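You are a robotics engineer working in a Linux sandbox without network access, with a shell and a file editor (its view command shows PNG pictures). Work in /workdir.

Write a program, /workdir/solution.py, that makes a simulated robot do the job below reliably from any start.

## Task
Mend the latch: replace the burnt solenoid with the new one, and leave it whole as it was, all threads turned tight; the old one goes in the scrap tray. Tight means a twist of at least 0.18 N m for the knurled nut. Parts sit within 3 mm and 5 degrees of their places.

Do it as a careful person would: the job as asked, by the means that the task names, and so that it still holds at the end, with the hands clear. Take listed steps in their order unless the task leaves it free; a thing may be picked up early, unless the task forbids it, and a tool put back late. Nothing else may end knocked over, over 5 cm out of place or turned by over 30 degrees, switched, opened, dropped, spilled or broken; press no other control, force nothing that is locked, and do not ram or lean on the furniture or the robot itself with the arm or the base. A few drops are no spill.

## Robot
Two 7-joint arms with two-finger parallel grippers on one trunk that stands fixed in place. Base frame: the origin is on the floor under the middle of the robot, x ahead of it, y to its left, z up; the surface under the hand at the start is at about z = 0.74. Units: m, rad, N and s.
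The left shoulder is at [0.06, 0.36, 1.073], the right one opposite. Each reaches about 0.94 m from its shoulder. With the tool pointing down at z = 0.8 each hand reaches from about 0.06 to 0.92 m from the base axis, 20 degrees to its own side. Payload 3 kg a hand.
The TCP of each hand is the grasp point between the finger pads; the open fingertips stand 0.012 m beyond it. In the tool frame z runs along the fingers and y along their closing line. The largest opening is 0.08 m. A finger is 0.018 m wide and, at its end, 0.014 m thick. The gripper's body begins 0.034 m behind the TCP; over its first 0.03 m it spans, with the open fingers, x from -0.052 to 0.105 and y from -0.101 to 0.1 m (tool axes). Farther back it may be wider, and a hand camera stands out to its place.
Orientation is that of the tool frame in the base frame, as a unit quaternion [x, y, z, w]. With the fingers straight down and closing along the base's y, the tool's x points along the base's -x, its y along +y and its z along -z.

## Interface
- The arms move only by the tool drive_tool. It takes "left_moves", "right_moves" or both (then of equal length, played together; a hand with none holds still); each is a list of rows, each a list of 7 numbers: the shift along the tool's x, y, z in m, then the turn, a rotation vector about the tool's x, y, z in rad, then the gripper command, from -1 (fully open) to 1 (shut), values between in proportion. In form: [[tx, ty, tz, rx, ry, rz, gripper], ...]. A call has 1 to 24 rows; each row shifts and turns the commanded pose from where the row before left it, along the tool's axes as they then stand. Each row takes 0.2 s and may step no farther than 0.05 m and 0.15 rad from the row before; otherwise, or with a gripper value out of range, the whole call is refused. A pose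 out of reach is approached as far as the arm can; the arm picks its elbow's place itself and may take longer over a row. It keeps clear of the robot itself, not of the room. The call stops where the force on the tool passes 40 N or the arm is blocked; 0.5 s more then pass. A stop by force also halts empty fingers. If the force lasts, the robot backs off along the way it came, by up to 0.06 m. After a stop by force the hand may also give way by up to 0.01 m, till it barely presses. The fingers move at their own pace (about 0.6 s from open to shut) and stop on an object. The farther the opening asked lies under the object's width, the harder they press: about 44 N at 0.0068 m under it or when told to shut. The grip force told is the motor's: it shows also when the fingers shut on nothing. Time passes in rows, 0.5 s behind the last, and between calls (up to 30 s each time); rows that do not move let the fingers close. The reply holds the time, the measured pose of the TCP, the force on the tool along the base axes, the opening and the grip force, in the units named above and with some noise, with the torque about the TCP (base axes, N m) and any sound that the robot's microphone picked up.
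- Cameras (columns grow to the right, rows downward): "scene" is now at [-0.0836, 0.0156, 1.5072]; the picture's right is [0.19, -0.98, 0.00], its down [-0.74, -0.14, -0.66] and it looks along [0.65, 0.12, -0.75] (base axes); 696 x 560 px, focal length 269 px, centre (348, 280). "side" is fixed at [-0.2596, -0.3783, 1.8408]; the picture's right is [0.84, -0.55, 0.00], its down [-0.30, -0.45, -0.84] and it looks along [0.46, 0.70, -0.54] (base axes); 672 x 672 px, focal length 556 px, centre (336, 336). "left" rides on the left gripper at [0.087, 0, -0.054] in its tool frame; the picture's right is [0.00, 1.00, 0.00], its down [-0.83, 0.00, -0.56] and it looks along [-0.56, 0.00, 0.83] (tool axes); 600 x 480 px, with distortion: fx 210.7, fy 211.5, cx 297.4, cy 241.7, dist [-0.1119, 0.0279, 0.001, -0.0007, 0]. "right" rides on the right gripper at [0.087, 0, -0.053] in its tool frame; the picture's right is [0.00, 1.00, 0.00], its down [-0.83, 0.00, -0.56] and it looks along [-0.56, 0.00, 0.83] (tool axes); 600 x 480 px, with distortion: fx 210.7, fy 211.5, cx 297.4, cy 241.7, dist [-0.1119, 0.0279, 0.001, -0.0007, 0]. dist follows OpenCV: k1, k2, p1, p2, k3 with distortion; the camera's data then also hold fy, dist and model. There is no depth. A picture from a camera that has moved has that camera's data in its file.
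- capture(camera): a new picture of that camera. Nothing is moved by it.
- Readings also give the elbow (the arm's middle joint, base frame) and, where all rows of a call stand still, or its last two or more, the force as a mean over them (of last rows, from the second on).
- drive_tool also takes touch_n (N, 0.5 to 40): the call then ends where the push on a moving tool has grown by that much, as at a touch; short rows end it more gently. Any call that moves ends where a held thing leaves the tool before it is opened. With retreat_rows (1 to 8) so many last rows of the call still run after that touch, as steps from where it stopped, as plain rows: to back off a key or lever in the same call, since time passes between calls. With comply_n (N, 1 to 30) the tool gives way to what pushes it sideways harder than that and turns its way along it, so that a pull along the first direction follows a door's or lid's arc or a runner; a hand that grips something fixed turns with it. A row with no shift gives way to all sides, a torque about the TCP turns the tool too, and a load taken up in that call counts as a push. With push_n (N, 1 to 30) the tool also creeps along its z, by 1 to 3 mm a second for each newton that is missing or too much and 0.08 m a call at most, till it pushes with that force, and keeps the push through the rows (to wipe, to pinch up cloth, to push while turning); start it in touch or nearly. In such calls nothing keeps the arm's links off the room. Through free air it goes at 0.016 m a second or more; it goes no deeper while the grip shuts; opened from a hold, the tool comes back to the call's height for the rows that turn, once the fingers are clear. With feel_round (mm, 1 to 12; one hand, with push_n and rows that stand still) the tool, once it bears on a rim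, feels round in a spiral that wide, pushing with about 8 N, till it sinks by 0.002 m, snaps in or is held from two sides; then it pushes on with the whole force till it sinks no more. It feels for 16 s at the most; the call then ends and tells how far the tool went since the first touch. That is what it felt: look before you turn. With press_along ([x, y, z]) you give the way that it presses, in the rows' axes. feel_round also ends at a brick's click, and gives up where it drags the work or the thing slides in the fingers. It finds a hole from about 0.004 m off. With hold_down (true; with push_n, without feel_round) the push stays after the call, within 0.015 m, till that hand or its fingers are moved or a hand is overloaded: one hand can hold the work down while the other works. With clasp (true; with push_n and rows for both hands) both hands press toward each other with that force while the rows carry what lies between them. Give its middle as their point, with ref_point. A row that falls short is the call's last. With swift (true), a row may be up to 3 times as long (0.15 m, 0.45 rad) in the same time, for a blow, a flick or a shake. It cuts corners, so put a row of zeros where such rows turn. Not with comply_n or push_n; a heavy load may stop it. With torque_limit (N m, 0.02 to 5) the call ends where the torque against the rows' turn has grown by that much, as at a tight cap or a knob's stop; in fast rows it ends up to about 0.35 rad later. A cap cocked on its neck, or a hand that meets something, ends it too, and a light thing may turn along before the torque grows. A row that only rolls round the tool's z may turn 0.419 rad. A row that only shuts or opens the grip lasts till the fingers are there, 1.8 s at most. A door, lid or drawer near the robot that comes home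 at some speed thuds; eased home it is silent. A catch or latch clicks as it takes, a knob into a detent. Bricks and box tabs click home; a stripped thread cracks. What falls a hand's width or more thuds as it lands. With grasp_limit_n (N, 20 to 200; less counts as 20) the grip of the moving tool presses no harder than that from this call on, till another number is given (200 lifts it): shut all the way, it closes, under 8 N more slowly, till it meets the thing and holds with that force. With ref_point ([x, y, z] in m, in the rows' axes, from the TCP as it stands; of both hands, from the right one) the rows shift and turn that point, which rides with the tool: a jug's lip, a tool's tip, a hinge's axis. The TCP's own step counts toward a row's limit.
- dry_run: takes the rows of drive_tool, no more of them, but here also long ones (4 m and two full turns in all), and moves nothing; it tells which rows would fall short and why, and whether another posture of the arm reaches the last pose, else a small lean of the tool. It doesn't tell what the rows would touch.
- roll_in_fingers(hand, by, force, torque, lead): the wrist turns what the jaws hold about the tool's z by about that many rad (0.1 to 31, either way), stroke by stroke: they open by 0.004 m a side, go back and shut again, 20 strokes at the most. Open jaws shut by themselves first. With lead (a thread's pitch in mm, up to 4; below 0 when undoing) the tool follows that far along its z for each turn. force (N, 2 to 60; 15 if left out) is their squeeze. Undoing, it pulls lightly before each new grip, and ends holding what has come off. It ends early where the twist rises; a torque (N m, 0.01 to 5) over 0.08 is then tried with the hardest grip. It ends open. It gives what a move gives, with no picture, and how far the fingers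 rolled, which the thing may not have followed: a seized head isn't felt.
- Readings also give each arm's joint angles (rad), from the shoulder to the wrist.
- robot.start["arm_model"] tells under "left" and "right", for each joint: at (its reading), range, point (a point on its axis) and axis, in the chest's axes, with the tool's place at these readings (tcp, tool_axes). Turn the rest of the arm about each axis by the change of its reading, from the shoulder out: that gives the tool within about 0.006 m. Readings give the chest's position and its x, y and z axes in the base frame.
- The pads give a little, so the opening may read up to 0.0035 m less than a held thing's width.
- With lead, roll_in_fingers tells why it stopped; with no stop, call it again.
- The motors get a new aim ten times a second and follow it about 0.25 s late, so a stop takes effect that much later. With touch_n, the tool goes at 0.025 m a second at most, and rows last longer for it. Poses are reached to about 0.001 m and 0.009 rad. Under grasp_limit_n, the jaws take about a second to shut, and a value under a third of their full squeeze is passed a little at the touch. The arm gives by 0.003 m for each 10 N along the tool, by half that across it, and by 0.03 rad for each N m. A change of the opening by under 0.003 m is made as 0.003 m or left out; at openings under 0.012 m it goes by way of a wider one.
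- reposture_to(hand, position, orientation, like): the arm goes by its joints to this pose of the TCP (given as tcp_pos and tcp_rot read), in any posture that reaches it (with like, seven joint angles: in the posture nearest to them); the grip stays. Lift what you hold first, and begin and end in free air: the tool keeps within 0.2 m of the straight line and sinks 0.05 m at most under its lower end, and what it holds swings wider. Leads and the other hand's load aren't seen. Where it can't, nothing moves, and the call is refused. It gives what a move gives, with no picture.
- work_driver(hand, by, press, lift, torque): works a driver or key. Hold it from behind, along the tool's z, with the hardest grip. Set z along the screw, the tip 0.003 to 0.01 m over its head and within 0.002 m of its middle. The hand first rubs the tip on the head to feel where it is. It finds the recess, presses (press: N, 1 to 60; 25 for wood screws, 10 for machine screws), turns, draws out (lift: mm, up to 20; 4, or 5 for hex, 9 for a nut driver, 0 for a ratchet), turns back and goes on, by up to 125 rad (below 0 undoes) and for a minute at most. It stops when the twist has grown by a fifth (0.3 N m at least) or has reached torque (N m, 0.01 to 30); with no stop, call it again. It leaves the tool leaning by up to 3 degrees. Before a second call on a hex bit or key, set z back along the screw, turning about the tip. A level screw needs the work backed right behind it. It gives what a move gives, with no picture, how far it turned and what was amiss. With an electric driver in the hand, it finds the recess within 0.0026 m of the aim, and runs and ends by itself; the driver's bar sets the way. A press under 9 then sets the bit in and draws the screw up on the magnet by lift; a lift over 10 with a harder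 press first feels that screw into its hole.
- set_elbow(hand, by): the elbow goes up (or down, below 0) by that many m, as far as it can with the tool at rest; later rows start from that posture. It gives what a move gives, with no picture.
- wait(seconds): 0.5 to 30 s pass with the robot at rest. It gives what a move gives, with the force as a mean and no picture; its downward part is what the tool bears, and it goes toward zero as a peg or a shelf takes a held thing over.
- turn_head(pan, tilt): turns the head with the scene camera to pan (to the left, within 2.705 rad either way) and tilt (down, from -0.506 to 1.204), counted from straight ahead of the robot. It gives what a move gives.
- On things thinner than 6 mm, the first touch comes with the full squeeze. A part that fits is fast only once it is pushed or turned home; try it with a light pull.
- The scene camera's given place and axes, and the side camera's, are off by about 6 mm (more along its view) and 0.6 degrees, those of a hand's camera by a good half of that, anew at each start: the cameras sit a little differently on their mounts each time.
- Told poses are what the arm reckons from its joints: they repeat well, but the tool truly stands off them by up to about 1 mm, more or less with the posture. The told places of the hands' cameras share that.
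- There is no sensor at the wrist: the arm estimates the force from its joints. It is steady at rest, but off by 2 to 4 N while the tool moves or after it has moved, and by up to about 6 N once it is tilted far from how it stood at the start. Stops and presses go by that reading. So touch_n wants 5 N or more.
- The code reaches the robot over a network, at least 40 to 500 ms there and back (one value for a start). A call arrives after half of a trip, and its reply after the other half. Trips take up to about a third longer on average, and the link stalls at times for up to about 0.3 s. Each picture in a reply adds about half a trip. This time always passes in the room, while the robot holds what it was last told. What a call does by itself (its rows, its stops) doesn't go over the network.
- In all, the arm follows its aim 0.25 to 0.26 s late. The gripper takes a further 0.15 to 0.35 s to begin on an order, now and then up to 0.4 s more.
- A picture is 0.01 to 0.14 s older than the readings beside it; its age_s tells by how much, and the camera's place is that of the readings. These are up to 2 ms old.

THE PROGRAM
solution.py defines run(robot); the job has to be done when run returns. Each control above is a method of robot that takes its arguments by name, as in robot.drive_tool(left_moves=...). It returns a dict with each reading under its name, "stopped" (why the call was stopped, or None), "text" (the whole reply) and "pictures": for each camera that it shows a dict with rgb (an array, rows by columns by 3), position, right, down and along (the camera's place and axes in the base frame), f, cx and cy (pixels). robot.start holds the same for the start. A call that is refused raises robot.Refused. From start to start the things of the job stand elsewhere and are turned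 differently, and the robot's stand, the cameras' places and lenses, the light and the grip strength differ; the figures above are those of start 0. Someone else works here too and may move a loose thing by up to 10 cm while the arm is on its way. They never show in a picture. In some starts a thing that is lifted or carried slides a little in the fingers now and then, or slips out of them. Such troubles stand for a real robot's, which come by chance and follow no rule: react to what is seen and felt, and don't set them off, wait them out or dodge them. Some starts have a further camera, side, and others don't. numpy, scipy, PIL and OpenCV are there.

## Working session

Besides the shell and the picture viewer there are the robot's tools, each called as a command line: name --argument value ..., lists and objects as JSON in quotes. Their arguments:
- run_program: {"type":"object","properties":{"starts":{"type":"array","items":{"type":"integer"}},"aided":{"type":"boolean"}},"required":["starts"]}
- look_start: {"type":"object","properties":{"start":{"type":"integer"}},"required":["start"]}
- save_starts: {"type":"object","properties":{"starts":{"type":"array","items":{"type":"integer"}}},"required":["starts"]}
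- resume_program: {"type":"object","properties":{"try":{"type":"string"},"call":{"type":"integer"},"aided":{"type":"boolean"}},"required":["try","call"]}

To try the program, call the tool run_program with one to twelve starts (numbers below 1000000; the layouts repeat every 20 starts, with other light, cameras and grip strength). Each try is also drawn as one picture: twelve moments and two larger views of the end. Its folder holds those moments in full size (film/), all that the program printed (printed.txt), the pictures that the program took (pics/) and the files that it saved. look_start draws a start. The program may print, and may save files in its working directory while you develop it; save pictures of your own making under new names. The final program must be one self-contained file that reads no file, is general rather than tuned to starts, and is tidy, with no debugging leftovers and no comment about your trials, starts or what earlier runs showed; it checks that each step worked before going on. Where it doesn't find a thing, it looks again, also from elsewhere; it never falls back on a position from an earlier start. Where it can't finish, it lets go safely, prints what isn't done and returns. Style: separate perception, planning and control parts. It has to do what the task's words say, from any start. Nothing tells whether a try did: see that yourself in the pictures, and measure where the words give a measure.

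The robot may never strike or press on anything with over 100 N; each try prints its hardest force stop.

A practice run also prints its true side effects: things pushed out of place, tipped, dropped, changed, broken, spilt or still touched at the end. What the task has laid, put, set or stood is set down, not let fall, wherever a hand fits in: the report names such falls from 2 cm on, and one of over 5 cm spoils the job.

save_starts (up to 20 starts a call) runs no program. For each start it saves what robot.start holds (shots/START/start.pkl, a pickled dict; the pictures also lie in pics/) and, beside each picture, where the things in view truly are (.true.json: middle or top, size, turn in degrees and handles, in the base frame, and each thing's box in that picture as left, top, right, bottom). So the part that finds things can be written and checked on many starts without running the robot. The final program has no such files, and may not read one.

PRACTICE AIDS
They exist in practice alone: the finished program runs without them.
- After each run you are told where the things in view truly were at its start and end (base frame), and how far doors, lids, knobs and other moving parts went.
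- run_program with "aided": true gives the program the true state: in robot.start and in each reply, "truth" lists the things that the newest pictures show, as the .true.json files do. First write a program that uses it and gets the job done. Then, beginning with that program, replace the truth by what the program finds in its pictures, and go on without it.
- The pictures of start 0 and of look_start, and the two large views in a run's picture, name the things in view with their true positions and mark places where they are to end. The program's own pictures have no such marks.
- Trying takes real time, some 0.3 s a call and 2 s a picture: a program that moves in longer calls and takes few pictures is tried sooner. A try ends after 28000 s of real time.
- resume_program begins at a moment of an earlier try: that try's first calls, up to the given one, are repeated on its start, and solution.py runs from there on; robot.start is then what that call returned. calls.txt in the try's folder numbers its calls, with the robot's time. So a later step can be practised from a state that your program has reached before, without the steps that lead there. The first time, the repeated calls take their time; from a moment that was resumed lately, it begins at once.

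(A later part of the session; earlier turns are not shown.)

```bash
cd /workdir && wc -l src/*.py && cat src/a_head.py src/d_plan.py
```

```text
    24 src/a_head.py
   199 src/b_shapes.py
   224 src/c_see.py
   210 src/c_see2.py
   129 src/c_see3.py
    26 src/collect.py
   296 src/d_plan.py
    10 src/d_plan0.py
   173 src/e_ctrl.py
   525 src/f_job.py
    10 src/x_common.py
    66 src/x_drop.py
    34 src/x_env.py
    35 src/x_slip.py
    24 src/x_stress.py
    13 src/x_torque.py
    81 src/z_dev.py
  2079 total
"""Mend the locker latch: swap its burnt solenoid for the new one and close it again.

The file has five parts: the shapes of the things, perception (pictures to poses),
planning (poses to hand targets), control (hand targets to robot calls) and the job.
A pose is a 4 x 4 matrix in the base frame; a thing's origin is the middle of its
underside and its x runs along its length.
"""
from contextlib import suppress
from dataclasses import dataclass
from functools import cache

import cv2
import numpy as np
from scipy import ndimage
from scipy.spatial import ConvexHull
from scipy.spatial.transform import Rotation

TABLE = 0.74


class Trouble(Exception):
    """A step of the job could not be done."""


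# ---------------------------------------------------------------------------
# Planning
# ---------------------------------------------------------------------------

SIDE = {"left": 1, "right": -1}
SHOULDER = {side: np.array([0.06, 0.36 * sign]) for side, sign in SIDE.items()}
REST = {side: shift(0.36, 0.40 * sign, 1.08) for side, sign in SIDE.items()}
REST_POSTURE = (0.2, -0.85, -0.3, 2.75, -0.23, 1.22, 0.08)      # from which an arm stretches out with its elbow up
NEAREST, FARTHEST = 0.25, 0.785   # of the wrist from the shoulder, seen from above
WRIST_MIDDLE = np.pi / 4          # by which the middle of the last joint's range points inward
WRIST_RANGE = np.radians(150)
MOST_LEAN = 1.0
MARGIN = 0.008                    # between what moves and what stands
LATCH_BLOCKS = (Solid("other", slab(0.200, 0.084, 0, 0.010), 1.0), Solid("other", slab(0.176, 0.060, 0, PLATE_Z), 1.0),
                Solid("other", slab(0.128, 0.044, 0, 0.023), 1.0), Solid("other", slab(0.012, 0.012, 0, STUD_Z), 1.0))


def from_shoulder(side, pose):
    return pose[..., :2, 3] - SHOULDER[side]


def bearing(side, pose):
    out = from_shoulder(side, pose)
    return np.arctan2(out[..., 1], out[..., 0])


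def wrist_angle(side, pose):
    """How far the last joint is from the middle of its range at a hand pose."""
    return wrapped(heading(pose) - bearing(side, pose) + SIDE[side] * WRIST_MIDDLE)


def with_wrist(side, pose, angle):
    """The hand pose at the same place that has this wrist angle."""
    return upright(pose, heading(pose) + angle - wrist_angle(side, pose))


def wrist_turn(side, start, goal, wrist):
    """The turn about the vertical between two hand poses that stays within the wrist's range."""
    return wrist_angle(side, goal) - wrist + bearing(side, goal) - bearing(side, start)


def comfortable(side, pose):
    """Whether an arm reaches a hand pose, or each of a stack, without its hand coming in line with its forearm."""
    out, tilt = from_shoulder(side, pose), pose[..., :2, 2]
    distance = np.linalg.norm(out + 0.2 * tilt, axis=-1)
    return ((distance > NEAREST) & (distance < FARTHEST) & (lean(pose) < MOST_LEAN)
            & (np.sum(tilt * out, axis=-1) > -0.27 * np.linalg.norm(out, axis=-1))
            & (abs(wrist_angle(side, pose)) < WRIST_RANGE - 1.4 * lean(pose)))


def nearer_side(pose):
    return min(SIDE, key=lambda side: np.linalg.norm(from_shoulder(side, pose)))


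def extent(part):
    """Half the length and half the width of a part; a solenoid's plunger counts at both ends."""
    return part.length / 2 + (PLUNGER if part in (NEW, OLD) else 0), part.width / 2


@cache
def block(part):
    length, width = extent(part)
    return Solid("other", slab(2 * length, 2 * width, 0, part.height), 1.0)


def block_points(part):
    spread = (np.linspace(-half, half, int(half / 0.007) + 2) for half in extent(part))
    return np.array(box(*spread, (0, part.height)))


def finger_points(gap):
    return np.array([(x, side * (gap / 2 + out * share), z) for z, out in ((-FINGERTIP, 0.014), (0.002, 0.019), (0.018, 0.03))
                     for x in (-0.009, 0.009) for side in (-1, 1) for share in (0, 0.5, 1)])


def hand_points(gap):
    """Points on the underside of the hand: fingers, palm and camera."""
    palm = [(x, y, PALM if abs(x) < 0.04 else 0.044)
            for x in np.linspace(-0.052, 0.052, 7) for y in np.linspace(-0.101, 0.101, 13)]
    camera = [(x, y, z) for x, z in ((-0.07, 0.035), (-0.093, 0.045), (-0.105, 0.062)) for y in np.linspace(-0.04, 0.04, 5)]
    return np.vstack([finger_points(gap), palm, camera])


def room(points, bodies):
    """The least distance of points (in the last but one axis) from placed solids."""
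    return np.min([-depth_in(body, points).max(axis=-1) for body in bodies], axis=0)


def clear_heights(poses, points, bodies, floor):
    """How high each of a stack of poses must be for its points to stay over the floor height and off the bodies."""
    points = apply(poses, points)
    lifts = [TABLE + floor - points[..., 2].min(axis=1)]
    for solid, place in bodies:
        normals = solid.planes[:, :3] @ place[:3, :3].T
        heights = (points - place[:3, 3]) @ normals.T + solid.planes[:, 3]
        lifts.append(((MARGIN - heights) / np.maximum(normals[:, 2], 1e-6)).min(axis=2).max(axis=1))
    return poses[:, 2, 3] + np.maximum(np.max(lifts, axis=0), 0)


def between(start, goal, turn, stride):
    """Evenly spaced hand poses from start to goal, both included, turning about the vertical by turn."""
    first, last = (Rotation.from_matrix((shift(rz=-heading(pose)) @ pose)[:3, :3]).as_rotvec() for pose in (start, goal))
    way = goal[:3, 3] - start[:3, 3]
    count = int(np.ceil(max(np.linalg.norm(way) / stride, (abs(turn) + np.linalg.norm(last - first)) / 0.14, 1) - 1e-6))
    return np.array([shift(*(start[:3, 3] + share * way), rz=heading(start) + share * turn)
                     @ shift(0, 0, 0, *(first + share * (last - first))) for share in np.linspace(0, 1, count + 1)])


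def route(start, goal, turn, stride, points, bodies, floor):
    """Hand poses that lead from start to goal and pass low over what lies between."""
    poses = between(start, goal, turn, stride)
    straight = poses[:, 2, 3].copy()
    heights = clear_heights(poses, points, bodies, floor)
    poses[:, 2, 3] = np.maximum(straight, ndimage.maximum_filter1d(np.where(heights > straight + 1e-6, heights, 0), 3))
    raised = poses[:, 2, 3] > straight + 1e-6
    return list(poses[0 if raised[0] else 1:]) + [goal] * int(raised[-1])


def viewpoints(side, spot, height, wrist, points, bodies):
    """Four hand poses over a spot, or as near as the arm reaches, a quarter turn apart; the handiest first."""
    out = spot[:2] - SHOULDER[side]
    out *= np.clip(np.linalg.norm(out), NEAREST + 0.05, FARTHEST - 0.01) / np.linalg.norm(out)
    ring = np.array([shift(*(SHOULDER[side] + out), spot[2] + height, rz=angle) for angle in np.arange(12) * np.pi / 6])
    centre = at_height(ring[0], clear_heights(ring, points, bodies, 0.04).max() + 0.005)
    return [with_wrist(side, centre, np.copysign(np.pi / 4, wrist) * k) for k in (3, 1, -1, -3)]


@dataclass
class Grasp:
    part: Part
    side: str
    offset: np.ndarray        # the part's pose in the hand's frame
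    width: float              # of the part between the pads
    gap: float                # of the jaws on the way to it
    rest: np.ndarray          # how the part is to stand when it is put down over the origin
    direct: bool = False      # whether the part can go to its goal in this grasp

    def hand_at(self, pose, above=0.0):
        """The hand pose that holds the part this far above a pose."""
        return shift(z=above) @ pose @ np.linalg.inv(self.offset)


def roominess(space):
    return np.where(space > 0.0005, np.minimum(space / 0.003, 1), -np.inf)


@dataclass
class Surroundings:
    """What a grasp has to fit in with."""
    bodies: list
    leaflet: tuple
    failed: list              # hand poses at which a grasp has gone wrong

    def merit(self, hands, gap):
        points = apply(hands, hand_points(gap))
        space = np.min([room(points, self.bodies), (room(points, [self.leaflet]) + 0.012) / 8,
                        1.5 * (points[..., 2].min(axis=-1) - TABLE)], axis=0)
        differences = [np.linalg.norm((hands - hand) * (1, 1, 1, 15), axis=(-2, -1)) for hand in self.failed]
        return roominess(space) - 0.6 * sum(difference < 0.3 for difference in differences)


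def proper_grasp(part, pose, side, goals, surroundings):
    """The roomiest grasp from straight above for an upright part, or None; if it can be, one that serves for a goal."""
    best, chosen = -np.inf, None
    for turn in np.arange(0, 2 * np.pi, np.pi if part.long else np.pi / 6):
        for gap, higher in ((part.jaw_gap, 0), (part.width + 0.009, 0), (part.width + 0.009, 0.004)):
            for arm in SIDE:
                grasp = Grasp(part, arm, shift(z=-part.grasp_z - higher, rz=turn), part.width, gap, np.eye(4))
                hand = grasp.hand_at(pose)
                ends = [grasp.hand_at(goal) if part.long else goal for goal in goals if arm == side or part is OLD]
                wrists = [wrist_angle(arm, end) for end in ends if comfortable(arm, end)]
                grasp.direct = bool(wrists)
                merit = (surroundings.merit(hand, gap) + 0.9 * grasp.direct + 0.2 * (arm == side) - 0.2 * (gap != part.jaw_gap)
                         - 60 * higher - 0.05 * abs(np.subtract(wrists or 0, wrist_angle(arm, hand))).min())
                if comfortable(arm, hand) and merit > best:
                    best, chosen = merit, grasp
    return chosen


def grips(part):
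    """Places for the pads on a part: a frame with y along the closing line, the width there, the jaws' gap,
    and how near the fingertips that place may come to lie."""
    if part is NUT:
        places = [(shift(z=z, rz=k * np.pi / 6), part.width, 0.040, 0.008) for z in (0.007, 0.010, 0.0135) for k in range(6)]
        places += [(shift(z=0.008, rx=np.pi / 2), part.height, 0.030, 0.008)]
    elif part is COVER:
        stations = np.linspace(-0.048, 0.048, 5)
        places = [(shift(x, 0, 0.016), part.width, 0.068, 0.012) for x in stations]
        places += [(shift(x, wall, 0.016, rx=np.pi / 2), part.height, 0.048, 0.004) for x in stations for wall in (-0.022, 0.022)]
    else:
        places = [(shift(z=0.012, rx=turn), part.width, 0.036, 0.012) for turn in (0, np.pi / 2)]
        places += [(shift(z=0.012, rz=np.pi / 2), part.length + PLUNGER, 0.076, 0.008)]
    return [(frame @ shift(rz=turn), *sizes) for frame, *sizes in places for turn in (0, np.pi)]


def tips_needed(part, rest):
    """How many quarter turns it takes to get a part upright from the way it rests."""
    axis = np.argmax(abs(rest[2, :3]))
    if part in (NEW, OLD) and axis == 0:
        return 3      # it might be put on its plunger
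    if part is OLD or rest[2, 2] > 0.7:
        return 0
    return 2 if axis == 2 or (part is COVER and axis == 1) else 1


def pivot(part, rest):
    """The level axis about which a part that rests like this is tipped next."""
    x, y, z = rest[:3, :3].T
    if part is COVER:
        return z if abs(y[2]) > 0.7 else y
    return np.cross(z, (0, 0, 1)) if part is NUT else x


def righting_grasp(part, pose, side, surroundings):
    """A grasp for a part that lies any way up, in which it can be put down as nearly upright as may be; or None."""
    angles, asides, depths = np.array(box(np.radians(np.arange(0, 360, 5)), (-0.004, 0, 0.004), (0, 0.004, 0.008, 0.012))).T
    holds = np.array([shift(ry=angle) @ shift(x=x, z=z) for angle, x, z in zip(angles, asides, depths)])
    quarters, slants = np.array(box(np.arange(4) * np.pi / 2, np.radians((0, -5, 5, -10, 10)), (0,))).T[:2]
    turns = np.array([shift(ry=angle) for angle in quarters + slants])
    lowest = np.array([apply(turn @ holds, hand_points(0))[..., 2].min(axis=1) for turn in turns])
    leans = lean(turns[:, None] @ holds)
    best, chosen = -np.inf, None
    for frame, width, gap, deepest in grips(part):
        rests = turns @ np.linalg.inv(frame)
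        heights = np.array([-part.lowest(rest) for rest in rests])
        costs = np.array([3 * tips_needed(part, rest) for rest in rests]) + 3 * abs(slants)
        endings = np.where(leans < MOST_LEAN, roominess(heights[:, None] + lowest) - costs[:, None] - 0.3 * leans, -np.inf)
        offsets, hands = np.linalg.inv(frame @ holds), pose @ frame @ holds
        fitting = (depths <= deepest) & (apply(offsets, block(part).corners)[..., 2].max(axis=1) < PALM - 0.002)
        for arm in SIDE:
            ks = np.flatnonzero(fitting & comfortable(arm, hands) & np.isfinite(endings.max(axis=0)))
            merits = (surroundings.merit(hands[ks], gap) + endings.max(axis=0)[ks] + 0.2 * (arm == side) - 0.3 * lean(hands[ks])
                      - 20 * (depths[ks] + abs(asides[ks])) - 10 * abs(frame[0, 3]) - 0.3 * (width != part.width))
            if merits.max(initial=-np.inf) > best:
                best, k = merits.max(), ks[np.argmax(merits)]
                ending = np.argmax(endings[:, k])
                chosen = Grasp(part, arm, offsets[k], width, gap, shift(z=heights[ending]) @ rests[ending])
    return chosen


def standoff(hand, part, pose):
    """The pose from which the open fingers come down along their own planes to a hand pose."""
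    up = np.array([0, 0, 1.0]) - hand[2, 1] * hand[:3, 1]
    depth = apply(pose, block(part).corners)[:, 2].max() - apply(hand, finger_points(0))[:, 2].min()
    return shift(*up * (depth + 0.015) / up[2]) @ hand


def parking_place(grasp, now, latch, others, bench):
    """A free place on the table for a held part, near the hand, from which the right arm can take it again."""
    part, tips = grasp.part, tips_needed(grasp.part, grasp.rest)
    fixed, loose = placed(LATCH_BLOCKS, latch), others + placed(LATCH_BLOCKS[-1:], latch)
    spots = np.array(box(latch[0, 3] + np.arange(-0.15, 0.24, 0.015), latch[1, 3] + np.arange(-0.39, 0.3, 0.015), (TABLE,)))
    moves = np.array([shift(*spot) for spot in spots[bench.inset(spots) > 0.03]])
    swing = np.array([point for point in box(*[np.linspace(-0.1, 0.1, 9)] * 2, (0,)) if np.hypot(*point[:2]) < 0.12])
    best, chosen = -np.inf, None
    for turn in np.arange(0, 2 * np.pi, np.pi / 8):
        stand = shift(rz=heading(latch) + turn) @ grasp.rest
        places = moves[comfortable(grasp.side, grasp.hand_at(moves @ stand))] @ stand
        hands, again = grasp.hand_at(places), places @ shift(z=part.grasp_z)
        if tips:
            outward = from_shoulder("right", places)
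            handy = 1 - 2 * abs(np.cross(np.c_[outward, 0 * outward[:, 0]], pivot(part, stand))[:, 2]) / np.linalg.norm(outward, axis=1)
            handy = handy + (np.linalg.norm(outward, axis=1) < FARTHEST - 0.08)
            ground = places[:, None, :3, 3] + swing
        else:
            handy = 1.0 * comfortable("right", again) + (part is OLD) * comfortable("left", again)
            ground = np.concatenate([apply(places, block_points(part)), apply(again, finger_points(part.jaw_gap)[:12])], axis=1)
        ground[..., 2] = TABLE + 0.002
        whole = apply(hands, hand_points(grasp.gap))
        space = np.min([bench.inset(apply(places, block(part).corners)).min(axis=1) / 0.08, room(ground, fixed) / 0.012,
                        room(ground, loose) / (0.012 if tips else 0.035), room(whole, [bench.leaflet]) / 0.04,
                        room(ground, [bench.leaflet]) / 0.03], axis=0)
        turning = abs(wrist_angle(grasp.side, hands) - wrist_angle(grasp.side, now))
        merits = (roominess(room(whole, fixed + others)) + np.minimum(space, 1) + handy - 0.08 * turning
                  - 1.5 * np.linalg.norm(hands[:, :2, 3] - now[:2, 3], axis=1))
        merits[room(apply(places, block_points(part)), fixed + others) < 0.005] = -np.inf
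        if merits.max(initial=-np.inf) > best:
            best, chosen = merits.max(), places[np.argmax(merits)]
    if chosen is None:
        raise Trouble(f"there is no room to put the {part.name} down")
    return chosen


def tray_places(tray):
    """Poses of a solenoid in the tray: in its middle, and aslant to leave room for plunger and fingers."""
    return [tray @ shift(z=0.004, rz=np.radians(angle)) for angle in (55, 125, 235, 305)]


def handiest(grasp, places, now, surroundings):
    """Of some places for a held part, the one that the arm reaches best from where it is."""
    hands = grasp.hand_at(np.array(places))
    turning = abs(wrist_angle(grasp.side, hands) - wrist_angle(grasp.side, now))
    merits = np.maximum(surroundings.merit(hands, grasp.gap), -1) + 10 * comfortable(grasp.side, hands) - 0.1 * turning
    return places[np.argmax(merits)]
```

```bash
cd /workdir && cat src/e_ctrl.py
```

```text
# ---------------------------------------------------------------------------
# Control
# ---------------------------------------------------------------------------

TOOL_SIGNS = np.array([-1.0, 1.0, -1.0])      # the tool's axes against the hand's upright ones
ROW_TIME = 0.2
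ROWS_A_CALL = 24
TOUCH = 8.0                                   # of what the hand is feeling for
BUMP = 15.0                                   # against what should not be in the way
FULL_GRIP = 50


class Arm:
    """One arm with its gripper and camera. All poses are those of the upright hand frame."""

    def __init__(self, robot, side):
        self.robot = robot
        self.side = side
        self.reply = robot.start
        self.aim = self.pose
        self.gap = self.opening
        self.camera_to_hand = np.linalg.inv(camera_pose(robot.start["pictures"][side])) @ self.pose
        self.mount = np.eye(4)

    @property
    def pose(self):
        pose = shift(*self.reply[f"{self.side}_tcp_pos"])
        pose[:3, :3] = Rotation.from_quat(self.reply[f"{self.side}_tcp_rot"]).as_matrix() * TOOL_SIGNS
        return pose

    @property
    def opening(self):
        return self.reply[f"{self.side}_opening"]

    @property
    def joints(self):
        return self.reply[f"{self.side}_joint angles"]

    @property
    def wrist(self):
        """The wrist angle of the aim, counted on past half a turn as the last joint tells."""
        joint = SIDE[self.side] * (self.joints[6] + WRIST_MIDDLE)
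        return joint + wrapped(wrist_angle(self.side, self.aim) - joint)

    def holds(self, width):
        return self.gap == 0 and -0.004 < self.opening - width < 0.002

    def look(self):
        picture = self.robot.capture(camera=self.side)["pictures"][self.side]
        return View(picture, self.mount, self.camera_to_hand, self.opening)

    def drive(self, steps, **options):
        """Plays steps (shift and turn in the hand's frame); returns why they were stopped, or None."""
        command = float(np.clip(1 - 2 * self.gap / WIDEST, -1, 1))
        rows = [[*(np.tile(TOOL_SIGNS, 2) * step).tolist(), command] for step in steps]
        calls = -(-len(rows) // ROWS_A_CALL)
        for chunk in np.array_split(np.array(rows), calls):
            self.reply = self.robot.drive_tool(**{f"{self.side}_moves": chunk.tolist()}, **options)
            if self.reply["stopped"]:
                self.aim = self.pose
                break
        return self.reply["stopped"]

    def move(self, *targets, speed=0.2, rest=0, **options):
        """Goes through the targets in straight lines; returns why it was stopped, or None."""
        steps, pose, wrist = [], self.aim, self.wrist
        for target in targets:
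            steps += line_steps(pose, target, wrist_turn(self.side, pose, target, wrist), speed * ROW_TIME)
            pose, wrist = target, wrist_angle(self.side, target)
        self.aim = pose
        return self.drive(steps + [np.zeros(6)] * rest, **options)

    def reach(self, *targets, **options):
        """A move through free air, which has to arrive."""
        stopped = self.move(*targets, **options)
        distance, angle = self.miss(targets[-1])
        if stopped or distance > 0.008 or angle > 0.08:
            self.aim = self.pose
            raise Trouble(f"the {self.side} hand did not arrive ({stopped or 'it fell short'})")

    def settle(self, target):
        """Brings the measured pose as close to a nearby target as the arm allows."""
        for _ in range(2):
            distance, angle = self.miss(target)
            if distance < 0.0003 and angle < 0.004:
                break
            self.aim = self.pose
            self.reach(target, speed=0.05, rest=1)
        self.aim = target

    def miss(self, target):
        error = np.linalg.inv(self.pose) @ target
        return np.linalg.norm(error[:3, 3]), Rotation.from_matrix(error[:3, :3]).magnitude()

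    def approach(self, target, force=TOUCH, speed=0.015):
        """Goes slowly and straight to a target; returns whether it met something on the way."""
        way = target[:3, 3] - self.aim[:3, 3]
        touched = self.move(target, speed=speed, touch_n=force) is not None
        if touched:
            self.aim = shift(*way * (way @ (self.pose - target)[:3, 3]) / max(way @ way, 1e-12)) @ target
        return touched

    def lower(self, z, force=TOUCH):
        return self.approach(at_height(self.aim, z), force)

    def pause(self):
        self.drive([np.zeros(6)])

    def open(self, gap):
        if gap != self.gap:
            self.gap = gap
            self.pause()

    def close(self, force=FULL_GRIP):
        self.gap = 0
        self.drive([np.zeros(6)], grasp_limit_n=force)

    def raise_elbow(self):
        """Many turns of the wrist swing the elbow out; this brings it back up."""
        if abs(self.joints[2]) > 0.9:
            self.reply = self.robot.set_elbow(hand=self.side, by=0.2)

    def take_posture(self, joints):
        """Brings the joints as near to these angles as may be, with the hand back where it is."""
        with suppress(self.robot.Refused):
            self.reply = self.robot.reposture_to(hand=self.side, position=self.reply[f"{self.side}_tcp_pos"],
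                                                 orientation=self.reply[f"{self.side}_tcp_rot"], like=list(joints))
            self.aim = self.pose

    def feel_height(self, face, gap):
        """How far a level face lies above the given pose of it, as the fingertips find it."""
        hand = face @ shift(z=FINGERTIP)
        self.open(gap)
        self.reach(shift(z=0.012) @ hand, speed=0.1)
        self.approach(shift(z=-0.006) @ hand, speed=0.007)
        height = self.pose[2, 3] - hand[2, 3]
        self.reach(shift(z=0.007) @ self.aim)
        return height

    def feel_in(self):
        """Feels round for the seat of what the hand presses on its rim."""
        self.drive([np.zeros(6)] * 4, push_n=9, feel_round=3)
        self.aim = self.pose

    def twist(self, angle, step, **options):
        """Rolls the upright hand about its own axis; returns the angle turned and whether it was stopped."""
        count = int(np.ceil(abs(angle) / step))
        start, before = self.aim, self.wrist
        stopped = self.drive([np.array([0, 0, 0, 0, 0, angle / count])] * count, **options) is not None
        self.aim = upright(start, heading(self.pose)) if stopped else start @ shift(rz=angle)
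        return abs(self.wrist - before), stopped

    def comes_free(self):
        """Pulls lightly at what the hand holds: it either follows, or the hand goes back."""
        start = at_height(self.aim, self.pose[2, 3])
        for pull, least in ((0.003, 0.0012), (0.006, 0.0036)):
            self.move(shift(z=pull) @ start, rest=1)
            if self.pose[2, 3] - start[2, 3] < least:
                self.move(start)
                return False
        return True


def line_steps(start, goal, turn, stride):
    """Equal steps from one hand pose to another, turning about the vertical by turn."""
    if np.allclose(start[:3, 3], goal[:3, 3], atol=1e-9) and max(lean(start), lean(goal)) < 1e-6:
        count = max(1, int(np.ceil(abs(turn) / 0.4)))
        return [np.array([0, 0, 0, 0, 0, turn / count])] * count
    poses = between(start, goal, turn, stride)
    moves = np.linalg.inv(poses[:-1]) @ poses[1:]
    return list(np.c_[moves[:, :3, 3], Rotation.from_matrix(moves[:, :3, :3]).as_rotvec()])
```

```bash
cd /workdir && cat src/f_job.py
```

```text
# ---------------------------------------------------------------------------
# The job
# ---------------------------------------------------------------------------

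THREAD = 0.006            # how far the nut rises before it is free
NUT_GRIP_Z = 0.019        # of the TCP over the nut's seat
NUT_TORQUE = 0.3          # leaves room for the error of the reading
STROKE = np.radians(270)
MOST_STROKES = 14
MOUNT_SLACK = (0.003, 0.003, 0.008, 0.007, 0.007, 0.007)


class Job:
    def __init__(self, robot):
        self.robot = robot
        self.arms = {side: Arm(robot, side) for side in SIDE}
        self.right = self.arms["right"]
        self.latch = None
        self.bench = None
        self.where = {}               # the last known pose of each part
        self.seated = set()           # the parts that sit in the latch
        self.plunger_known = False    # whether the new solenoid's pose points to its plunger
        self.calibrated = set()       # the arms whose camera's mount is known
        self.held = None              # the grasp in which a part is held
        self.failed = []              # hand poses at which a grasp has gone wrong

    # The steps, in their order

    def steps(self):
        return [("find the latch", self.survey),
                ("find the tray and the new solenoid", self.take_stock),
                ("take the nut off", lambda: self.take_off(NUT)),
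                ("take the cover off", lambda: self.take_off(COVER)),
                ("find the burnt solenoid", self.find_pocket),
                ("put the burnt solenoid in the scrap tray", self.scrap_old),
                ("fit the new solenoid", lambda: self.install(NEW)),
                ("put the cover back", lambda: self.install(COVER)),
                ("turn the nut tight", self.refit_nut),
                ("take the hands away", self.withdraw)]

    def survey(self):
        """Finds the latch, calibrates the right camera on it and maps the table."""
        arm = self.right
        self.rest(self.arms["left"])
        high, latch = self.find_latch()
        closed = latch_scene({COVER, NUT})
        views = [high]
        for z, turn in ((0.16, -np.pi / 2), (0.10, np.pi / 2), (0.09, 0)):
            hand = latch @ shift(z=z, rz=turn)
            arm.reach(upright(hand, heading(arm.aim)), hand, rest=2)
            views.append(arm.look())
        found = fit(views, closed, latch, (0.01, 0.01, 0, 0, 0, 0.05), (), MOUNT_SLACK, (24, 14, 8, 4, 2, 2))
        if found.support < 0.6:
            raise Trouble("the latch does not look as expected")

        height = arm.feel_height(found.pose @ SEAT[NUT], NUT.jaw_gap)
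        if abs(height) > 0.004:
            raise Trouble("the cover's top is not where it seemed")
        found = fit(views, closed, shift(z=height) @ found.pose, (0.002, 0.002, 0, 0, 0, 0.01), (), MOUNT_SLACK, (4, 2, 2))
        self.latch, arm.mount = found.pose, found.mount
        self.calibrated.add(arm)
        self.seated = {NUT, COVER, OLD}
        self.where = {part: self.seat(part) for part in self.seated}

        trays = [(TRAY.solids[0], pose) for score, pose in blobs(high, TRAY)[:1] if score > 0.6]
        self.bench = Bench(high, self.latch, self.scene() + trays)
        for part in (TRAY, NEW):
            self.where.update((part, pose) for pose in candidates(high, part, self.bench)[:1])

    def take_stock(self):
        """Looks for what the first view did not show, so that nothing is put down on it."""
        if TRAY not in self.where:
            self.look_in_tray()
        if NEW not in self.where:
            self.locate(NEW)

    def take_off(self, part):
        self.locate(part)
        if room(apply(self.where[part], block_points(part)), self.bodies(part)) < 0.015:
            self.pick(part, "right", [])
            self.park()

    def find_pocket(self):
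        """Looks into the open latch for the burnt solenoid, which tells which way round the latch is."""
        ends = [self.latch, self.latch @ shift(rz=np.pi)]
        for turn in (0, -np.pi / 2):
            self.travel(self.right, self.latch @ shift(z=0.1, rz=turn), rest=1)
            view = self.right.look()
            shares = [colour_share(view, OLD, end @ SEAT[OLD]) for end in ends]
            if max(shares) > min(shares) + 0.3:
                if shares[1] > shares[0]:
                    self.latch = ends[1]
                    self.where[COVER] = COVER.turned(self.where[COVER], rz=np.pi)
                self.where[OLD] = self.seat(OLD)
                return
        raise Trouble("the burnt solenoid does not show in the latch")

    def scrap_old(self):
        if not self.look_in_tray() or OLD in self.seated:
            self.fetch(OLD, nearer_side(self.where[TRAY]), tray_places(self.where[TRAY]))
            self.set_down(self.over_tray())
            if not self.look_in_tray():
                raise Trouble("the burnt solenoid does not show in the tray")
        del self.where[OLD]

    def install(self, part):
        self.fetch(part, "right", [self.seat(part)])
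        if not self.insert(self.seat(part), 0.003):
            raise Trouble(f"the {part.name} does not go into its place")
        self.release(self.seat(part))
        self.locate(part)
        if part not in self.seated:
            raise Trouble(f"the {part.name} does not sit in its place")

    def refit_nut(self):
        wound = with_wrist("right", shift(z=THREAD) @ self.seat(NUT), STROKE / 2)
        self.fetch(NUT, "right", [wound])
        self.catch_thread(wound)
        self.run_down()
        self.release(self.seat(NUT))
        if abs(self.right.feel_height(upright(self.seat(NUT) @ shift(z=NUT.height), heading(self.right.aim)), 0.012)) > 0.002:
            raise Trouble("the nut has come tight short of the cover")

    def withdraw(self):
        for arm in self.arms.values():
            self.rest(arm)

    # What is known

    @property
    def holder(self):
        return self.arms[self.held.side]

    def seat(self, part):
        return self.latch @ SEAT[part]

    def loose(self, *without):
        """The parts other than these and the held one, with their poses."""
        return [(part, pose) for part, pose in self.where.items() if part not in (*without, self.held and self.held.part)]

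    def scene(self, *without):
        """What the cameras should see, but for the given parts."""
        parts = self.loose(TRAY, *without)
        if self.held and self.held.part not in without:
            parts.append((self.held.part, self.holder.pose @ self.held.offset))
        return placed((*LATCH_BASE, LATCH_RIM), self.latch) + [body for part, pose in parts for body in placed(part.solids, pose)]

    def clutter(self, *without):
        return [(block(part), pose) for part, pose in self.loose(*without)] + self.bench.heaps

    def bodies(self, *without):
        """What the hands must keep clear of."""
        return placed(LATCH_BLOCKS, self.latch) + self.clutter(*without) + [self.bench.leaflet]

    def surroundings(self, *without):
        return Surroundings(placed(LATCH_BLOCKS, self.latch) + self.clutter(*without), self.bench.leaflet, self.failed)

    # Looking

    def find_latch(self):
        """Looks down on the latch from high up; returns that view and the latch's rough pose."""
        arm = self.right
        for rough in self.latch_hints():
            arm.reach(at_height(arm.aim, max(arm.aim[2, 3], REST["right"][2, 3])),
                      shift(rough[0, 3] + 0.037, rough[1, 3] - 0.12, 1.10), rest=1)
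            view = arm.look()
            for score, pose in blobs(view, COVER, TABLE + PLATE_Z):
                if score > 0.8 and apart(pose, rough) < 0.04:
                    latch = at_height(upright(pose, heading(pose) % np.pi), TABLE)
                    return view, fit([view], latch_scene({COVER, NUT}), latch, (0.01, 0.01, 0, 0, 0, 0.1), spans=(4, 2)).pose
        raise Trouble("the latch is nowhere to be seen")

    def latch_hints(self):
        """Places where the head's camera sees something like the cover: as it stands, then with the hands away."""
        for pan in (None, 0.0, 0.4, -0.4):
            if pan is not None:
                self.withdraw()
                self.robot.turn_head(pan=pan, tilt=0.95)
            view = View(self.robot.capture(camera="scene")["pictures"]["scene"])
            yield from (pose for score, pose in blobs(view, COVER, TABLE + PLATE_Z)[:2]
                        if score > 0.8 and comfortable("right", upright(pose, 0)))

    def calibrate(self, arm):
        """Finds how an arm's camera sits on its mount, from two opposite views of the latch."""
        views = []
        for z, turn in ((0.16, np.pi / 2), (0.11, -np.pi / 2)):
            self.go(arm, self.latch @ shift(z=z, rz=turn), rest=2)
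            views.append(arm.look())
        found = fit(views, latch_scene(self.seated - {OLD}), self.latch, (0,) * 6, (), MOUNT_SLACK, (16, 8, 4, 2, 2))
        if found.support < 0.5:
            raise Trouble(f"the {arm.side} camera does not show the latch as expected")
        arm.mount = found.mount
        self.calibrated.add(arm)

    def views_of(self, side, spot, height):
        """Views of a spot from four sides, taken one by one."""
        arm = self.arms[side]
        arm.open(WIDEST)
        hands = viewpoints(side, spot, height, arm.wrist, hand_points(WIDEST), self.bodies())
        self.travel(arm, hands[0], rest=1)
        yield arm.look()
        for hand in hands[1:]:
            arm.reach(hand, rest=1)
            yield arm.look()
        arm.raise_elbow()

    def study(self, part, spot, height):
        side = "right" if comfortable("right", with_wrist("right", shift(*spot), 0)) else nearer_side(shift(*spot))
        return Study(list(self.views_of(side, spot, height)), part, self.scene(part), self.bench)

    def searches(self, part):
        """Points at which a part may be: its last known place, then what shows from high over the table."""
        last = part.middle(self.where.get(part, self.latch))
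        if part in self.where:
            yield last
        for sideways in (0.0, -0.18, 0.12):
            yield from self.study(part, self.latch[:3, 3] + (0, sideways, 0), 0.25).spots(last, 0.6)[:3]

    def locate(self, part):
        """Finds a part, however it lies, and notes its pose."""
        if part in self.seated:
            return
        for spot in self.searches(part):
            for last in (False, True):
                study = self.study(part, spot, 0.06 + part.length / 4)
                pose = study.find(spot)
                if pose is None:
                    break
                if last or apart(shift(*part.middle(pose)), shift(*spot)) < 0.03:
                    return self.note(part, pose, study.views)
                spot = part.middle(pose)
        raise Trouble(f"the {part.name} is nowhere to be seen")

    def note(self, part, pose, views):
        if sits(part, pose, self.seat(part)):
            self.seated.add(part)
            pose = self.seat(part)
        if part is NEW:
            ahead = plunger_ahead(views, pose) if stands(pose) else None
            self.plunger_known = ahead is not None
            pose = ahead if self.plunger_known else pose
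        elif part is COVER:
            pose = facing_like(part, pose, self.where[part])
        self.where[part] = pose

    def look_in_tray(self):
        """Finds the tray and notes its pose; returns whether something lies in it."""
        for spot in self.searches(TRAY):
            guess = self.where.get(TRAY, shift(*spot[:2], TABLE))
            for view in self.views_of(nearer_side(shift(*spot)), spot, 0.09):
                tray = sight(view, TRAY, guess, self.scene(), self.bench)
                if tray is not None:
                    self.where[TRAY] = tray
                    if apart(tray, shift(*spot)) > 0.04:
                        raise Trouble("the tray has been moved")
                    return filled(view, tray)
        raise Trouble("the tray is nowhere to be seen")

    def still_there(self, part, view):
        """Whether a standing part is where it was found; if not, notes where the view shows it."""
        pose = self.where[part]
        seen = sight(view, part, pose, self.scene(part), self.bench)
        if seen is None:
            return colour_share(view, part, pose, self.scene(part)) > 0.5
        if not alike(seen, pose, 0.004):
            self.where[part] = seen
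        return self.where[part] is pose

    def follow_slide(self):
        grasp = self.held
        grasp.offset = in_fingers(self.holder.look(), grasp.part, grasp.offset, self.scene(grasp.part))

    # Moving

    def passage(self, arm):
        """The points that move with a hand, what they must keep clear of, and how high over the table."""
        points = hand_points(arm.opening)
        if not self.held:
            return points, self.bodies(), 0.04
        part = self.held.part
        return np.vstack([points, apply(self.held.offset, block_points(part))]), self.bodies(), 0.04 if part is OLD else 0.01

    def clear_over(self, arm, hand):
        """The lowest pose over a hand pose from which the hand is free to move."""
        return at_height(hand, clear_heights(hand[None], *self.passage(arm))[0])

    def rest(self, arm):
        rest = REST[arm.side]
        if apart(arm.aim, rest) < 0.01:
            return
        if self.bench:
            self.go(arm, rest)
        else:
            arm.reach(at_height(upright(arm.aim), rest[2, 3]), rest)
        if abs(arm.joints[0] - REST_POSTURE[0]) > 0.3:
            arm.take_posture(REST_POSTURE)

    def travel(self, arm, goal, rest=0):
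        for other in self.arms.values():
            if other is not arm:
                self.rest(other)
        if arm not in self.calibrated:
            self.calibrate(arm)
        self.go(arm, goal, rest)

    def go(self, arm, goal, rest=0):
        """Moves a hand over what lies on its way. A held part may slide and hang lower, so it is carried by touch."""
        speed, guard = (0.12, {"touch_n": BUMP}) if self.held else (0.24, {})
        turn = wrist_turn(arm.side, arm.aim, goal, arm.wrist)
        arm.reach(*route(arm.aim, goal, turn, 0.8 * speed * ROW_TIME, *self.passage(arm)), speed=speed, rest=rest, **guard)
        self.check_grip()

    def check_grip(self):
        if self.held and not self.holder.holds(self.held.width):
            raise Trouble(f"the {self.held.part.name} has slipped out")

    # Taking and putting

    def fetch(self, part, side, goals):
        """Takes a part so that it can be brought to a goal; by way of the table where it lies badly."""
        for _ in range(5):
            self.locate(part)
            self.pick(part, side, goals if part is not NEW or self.plunger_known else [])
            if self.held.direct:
                return
            self.park()
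        raise Trouble(f"the {part.name} cannot be taken the right way round")

    def pick(self, part, side, goals):
        """Grips a part where it was found and lifts it clear."""
        if part is NUT and part in self.seated:
            return self.unscrew()
        pose, surroundings = self.where[part], self.surroundings(part)
        proper = (part in self.seated or stands(pose)) and proper_grasp(part, pose, side, goals, surroundings)
        grasp = proper or righting_grasp(part, pose, side, surroundings)
        if not grasp:
            raise Trouble(f"the fingers have no room at the {part.name}")
        arm = self.arms[grasp.side]
        arm.open(grasp.gap)
        self.travel(arm, standoff(grasp.hand_at(pose), part, pose), rest=1)
        if proper and part not in (OLD, *self.seated) and not self.still_there(part, arm.look()):
            raise Trouble(f"the {part.name} has been moved")
        self.grip(arm, grasp)
        self.lift_out()

    def grip(self, arm, grasp):
        part, pose = grasp.part, self.where[grasp.part]
        hand = grasp.hand_at(pose)
        self.failed.append(hand)
        arm.settle(standoff(hand, part, pose))
        if arm.approach(hand) and arm.miss(hand)[0] > 0.004:
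            raise Trouble(f"the hand met something on its way to the {part.name}")
        arm.close()
        if not arm.holds(grasp.width):
            self.seated.discard(part)
            raise Trouble(f"the fingers did not close on the {part.name}")
        self.failed.pop()
        grasp.offset = np.linalg.inv(arm.aim) @ pose
        self.held = grasp

    def lift_out(self):
        self.seated.discard(self.held.part)
        self.holder.reach(self.clear_over(self.holder, self.holder.aim), speed=0.025)
        self.check_grip()

    def park(self):
        self.set_down(parking_place(self.held, self.holder.aim, self.latch, self.clutter(), self.bench))

    def over_tray(self):
        """Brings the held solenoid over the tray; returns its place in there."""
        arm = self.holder
        for _ in range(4):
            tray = self.where[TRAY]
            place = handiest(self.held, tray_places(tray), arm.aim, self.surroundings(TRAY))
            self.travel(arm, self.clear_over(arm, self.held.hand_at(place)), rest=1)
            seen = sight(arm.look(), TRAY, tray, self.scene(), self.bench)
            if seen is None:
                break
            self.where[TRAY] = seen
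            if alike(seen, tray, 0.012):
                return seen @ np.linalg.inv(tray) @ place
        raise Trouble("the tray does not stay in its place")

    def set_down(self, place):
        arm, part = self.holder, self.held.part
        hand = self.held.hand_at(place)
        self.travel(arm, self.clear_over(arm, hand))
        touched = arm.lower(hand[2, 3] - 0.02)
        self.check_grip()
        if not touched or arm.pose[2, 3] > hand[2, 3] + 0.018:
            raise Trouble(f"the {part.name} did not come to rest where it should")
        self.release(place)

    def release(self, place):
        arm, grasp = self.holder, self.held
        self.where[grasp.part], self.held = place, None
        arm.open(grasp.gap)
        arm.reach(standoff(arm.aim, grasp.part, place), speed=0.1)

    def insert(self, seat, tolerance):
        """Lowers the held part to its seat, feeling for the way in if need be; returns whether it went all the way."""
        arm, grasp = self.holder, self.held
        stage = seat @ shift(x=-0.02) if grasp.part is NEW else seat      # keeps the plunger off the stud
        self.travel(arm, self.clear_over(arm, grasp.hand_at(stage)), rest=2)
        self.follow_slide()
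        hand = grasp.hand_at(seat)
        above = at_height(hand, self.clear_over(arm, grasp.hand_at(stage))[2, 3])
        arm.reach(at_height(arm.aim, above[2, 3]), above, speed=0.025, rest=1)
        arm.settle(above)
        for press in (lambda: arm.lower(hand[2, 3] - 0.005), lambda: arm.lower(hand[2, 3] - 0.005, 12), arm.feel_in):
            press()
            self.check_grip()
            if arm.pose[2, 3] < hand[2, 3] + tolerance:
                return True
        return False

    # The nut

    def grip_nut(self, wrist, force=FULL_GRIP):
        """Grips the nut on its stud anew, with the wrist wound to this angle."""
        arm = self.right
        hand = with_wrist("right", self.seat(NUT) @ shift(z=NUT_GRIP_Z), wrist)
        self.held = None
        arm.open(NUT.jaw_gap)
        arm.raise_elbow()
        if apart(arm.aim, hand) > 0.003 or arm.aim[2, 3] > hand[2, 3] + 0.008:
            self.travel(arm, standoff(hand, NUT, shift(z=THREAD) @ self.seat(NUT)))
            arm.settle(arm.aim)
            if arm.approach(hand):
                raise Trouble("the hand met something on its way to the nut")
        else:
            arm.reach(upright(hand, heading(arm.aim)), hand)
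        arm.close(force)
        if not arm.holds(NUT.width):
            self.seated.discard(NUT)
            raise Trouble("the fingers did not close on the nut")
        self.held = Grasp(NUT, "right", shift(z=THREAD - NUT_GRIP_Z), NUT.width, NUT.jaw_gap, np.eye(4), True)

    def unscrew(self):
        for _ in range(MOST_STROKES):
            self.grip_nut(-STROKE / 2)
            self.right.twist(STROKE, 0.4)
            if self.right.comes_free():
                return self.lift_out()
        raise Trouble("the nut does not come off")

    def catch_thread(self, wound):
        """Turns the held nut on its stud under a light push, till it no longer lifts off."""
        arm = self.right
        for _ in range(3):
            self.insert(wound @ shift(rz=heading(self.held.offset)), 0.0013)
            arm.move(at_height(arm.aim, arm.pose[2, 3] - 0.0025))
            arm.twist(-STROKE, 0.2, torque_limit=NUT_TORQUE)
            if not arm.comes_free():
                self.seated.add(NUT)
                self.where[NUT] = self.seat(NUT)
                return
        raise Trouble("the nut does not catch its thread")

    def run_down(self):
        for left in reversed(range(MOST_STROKES)):
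            self.grip_nut(STROKE / 2, 30)
            _, stopped = self.right.twist(-STROKE, 0.4, torque_limit=0.2)
            if (stopped or not left) and self.comes_tight():
                return
        raise Trouble("the nut does not come tight")

    def comes_tight(self):
        """Turns the nut slowly; it is tight when it twice in a row meets the full twist almost at once."""
        firm = 0
        for _ in range(5):
            self.grip_nut(0.5)
            angle, stopped = self.right.twist(-1.0, 0.05, torque_limit=NUT_TORQUE)
            firm = firm + 1 if angle < 0.3 else 0
            if firm == 2 or not stopped:
                break
        return firm == 2

    # Mishaps

    def attempt(self, step, tries=8):
        """Does a step, starting it over from a safe state when something goes wrong."""
        for left in reversed(range(tries)):
            try:
                return step()
            except Trouble as trouble:
                print(f"{trouble}; {'trying again' if left else 'giving up'}")
                self.let_go()
                if not left:
                    raise

    def let_go(self):
        """Puts down what is carried, or notes where it was lost, and raises the hands."""
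        if self.held and self.held.part not in self.seated:
            arm = self.holder
            arm.pause()
            for _ in range(2):
                if self.held and arm.holds(self.held.width):
                    with suppress(Trouble):
                        arm.reach(shift(z=0.015) @ arm.aim, speed=0.025, rest=1)
                        self.follow_slide()
                        self.park()
            if self.held:
                if arm.holds(self.held.width):
                    arm.lower(TABLE)
                self.where[self.held.part] = arm.pose @ self.held.offset
        self.held = None
        for arm in self.arms.values():
            if arm.pose[2, 3] < TABLE + 0.1:
                arm.open(min(max(arm.gap, arm.opening + 0.012), WIDEST))
                arm.move(at_height(arm.pose, TABLE + 0.11), speed=0.06)


def run(robot):
    job = Job(robot)
    steps = job.steps()
    for done, (_, step) in enumerate(steps):
        try:
            job.attempt(step)
        except (Trouble, robot.Refused) as trouble:
            if not isinstance(trouble, Trouble):
                job.let_go()
            print(f"Stopped: {trouble}. Not done: {'; '.join(name for name, _ in steps[done:])}.")
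            return
    print("The latch is mended, and the burnt solenoid lies in the scrap tray.")
```

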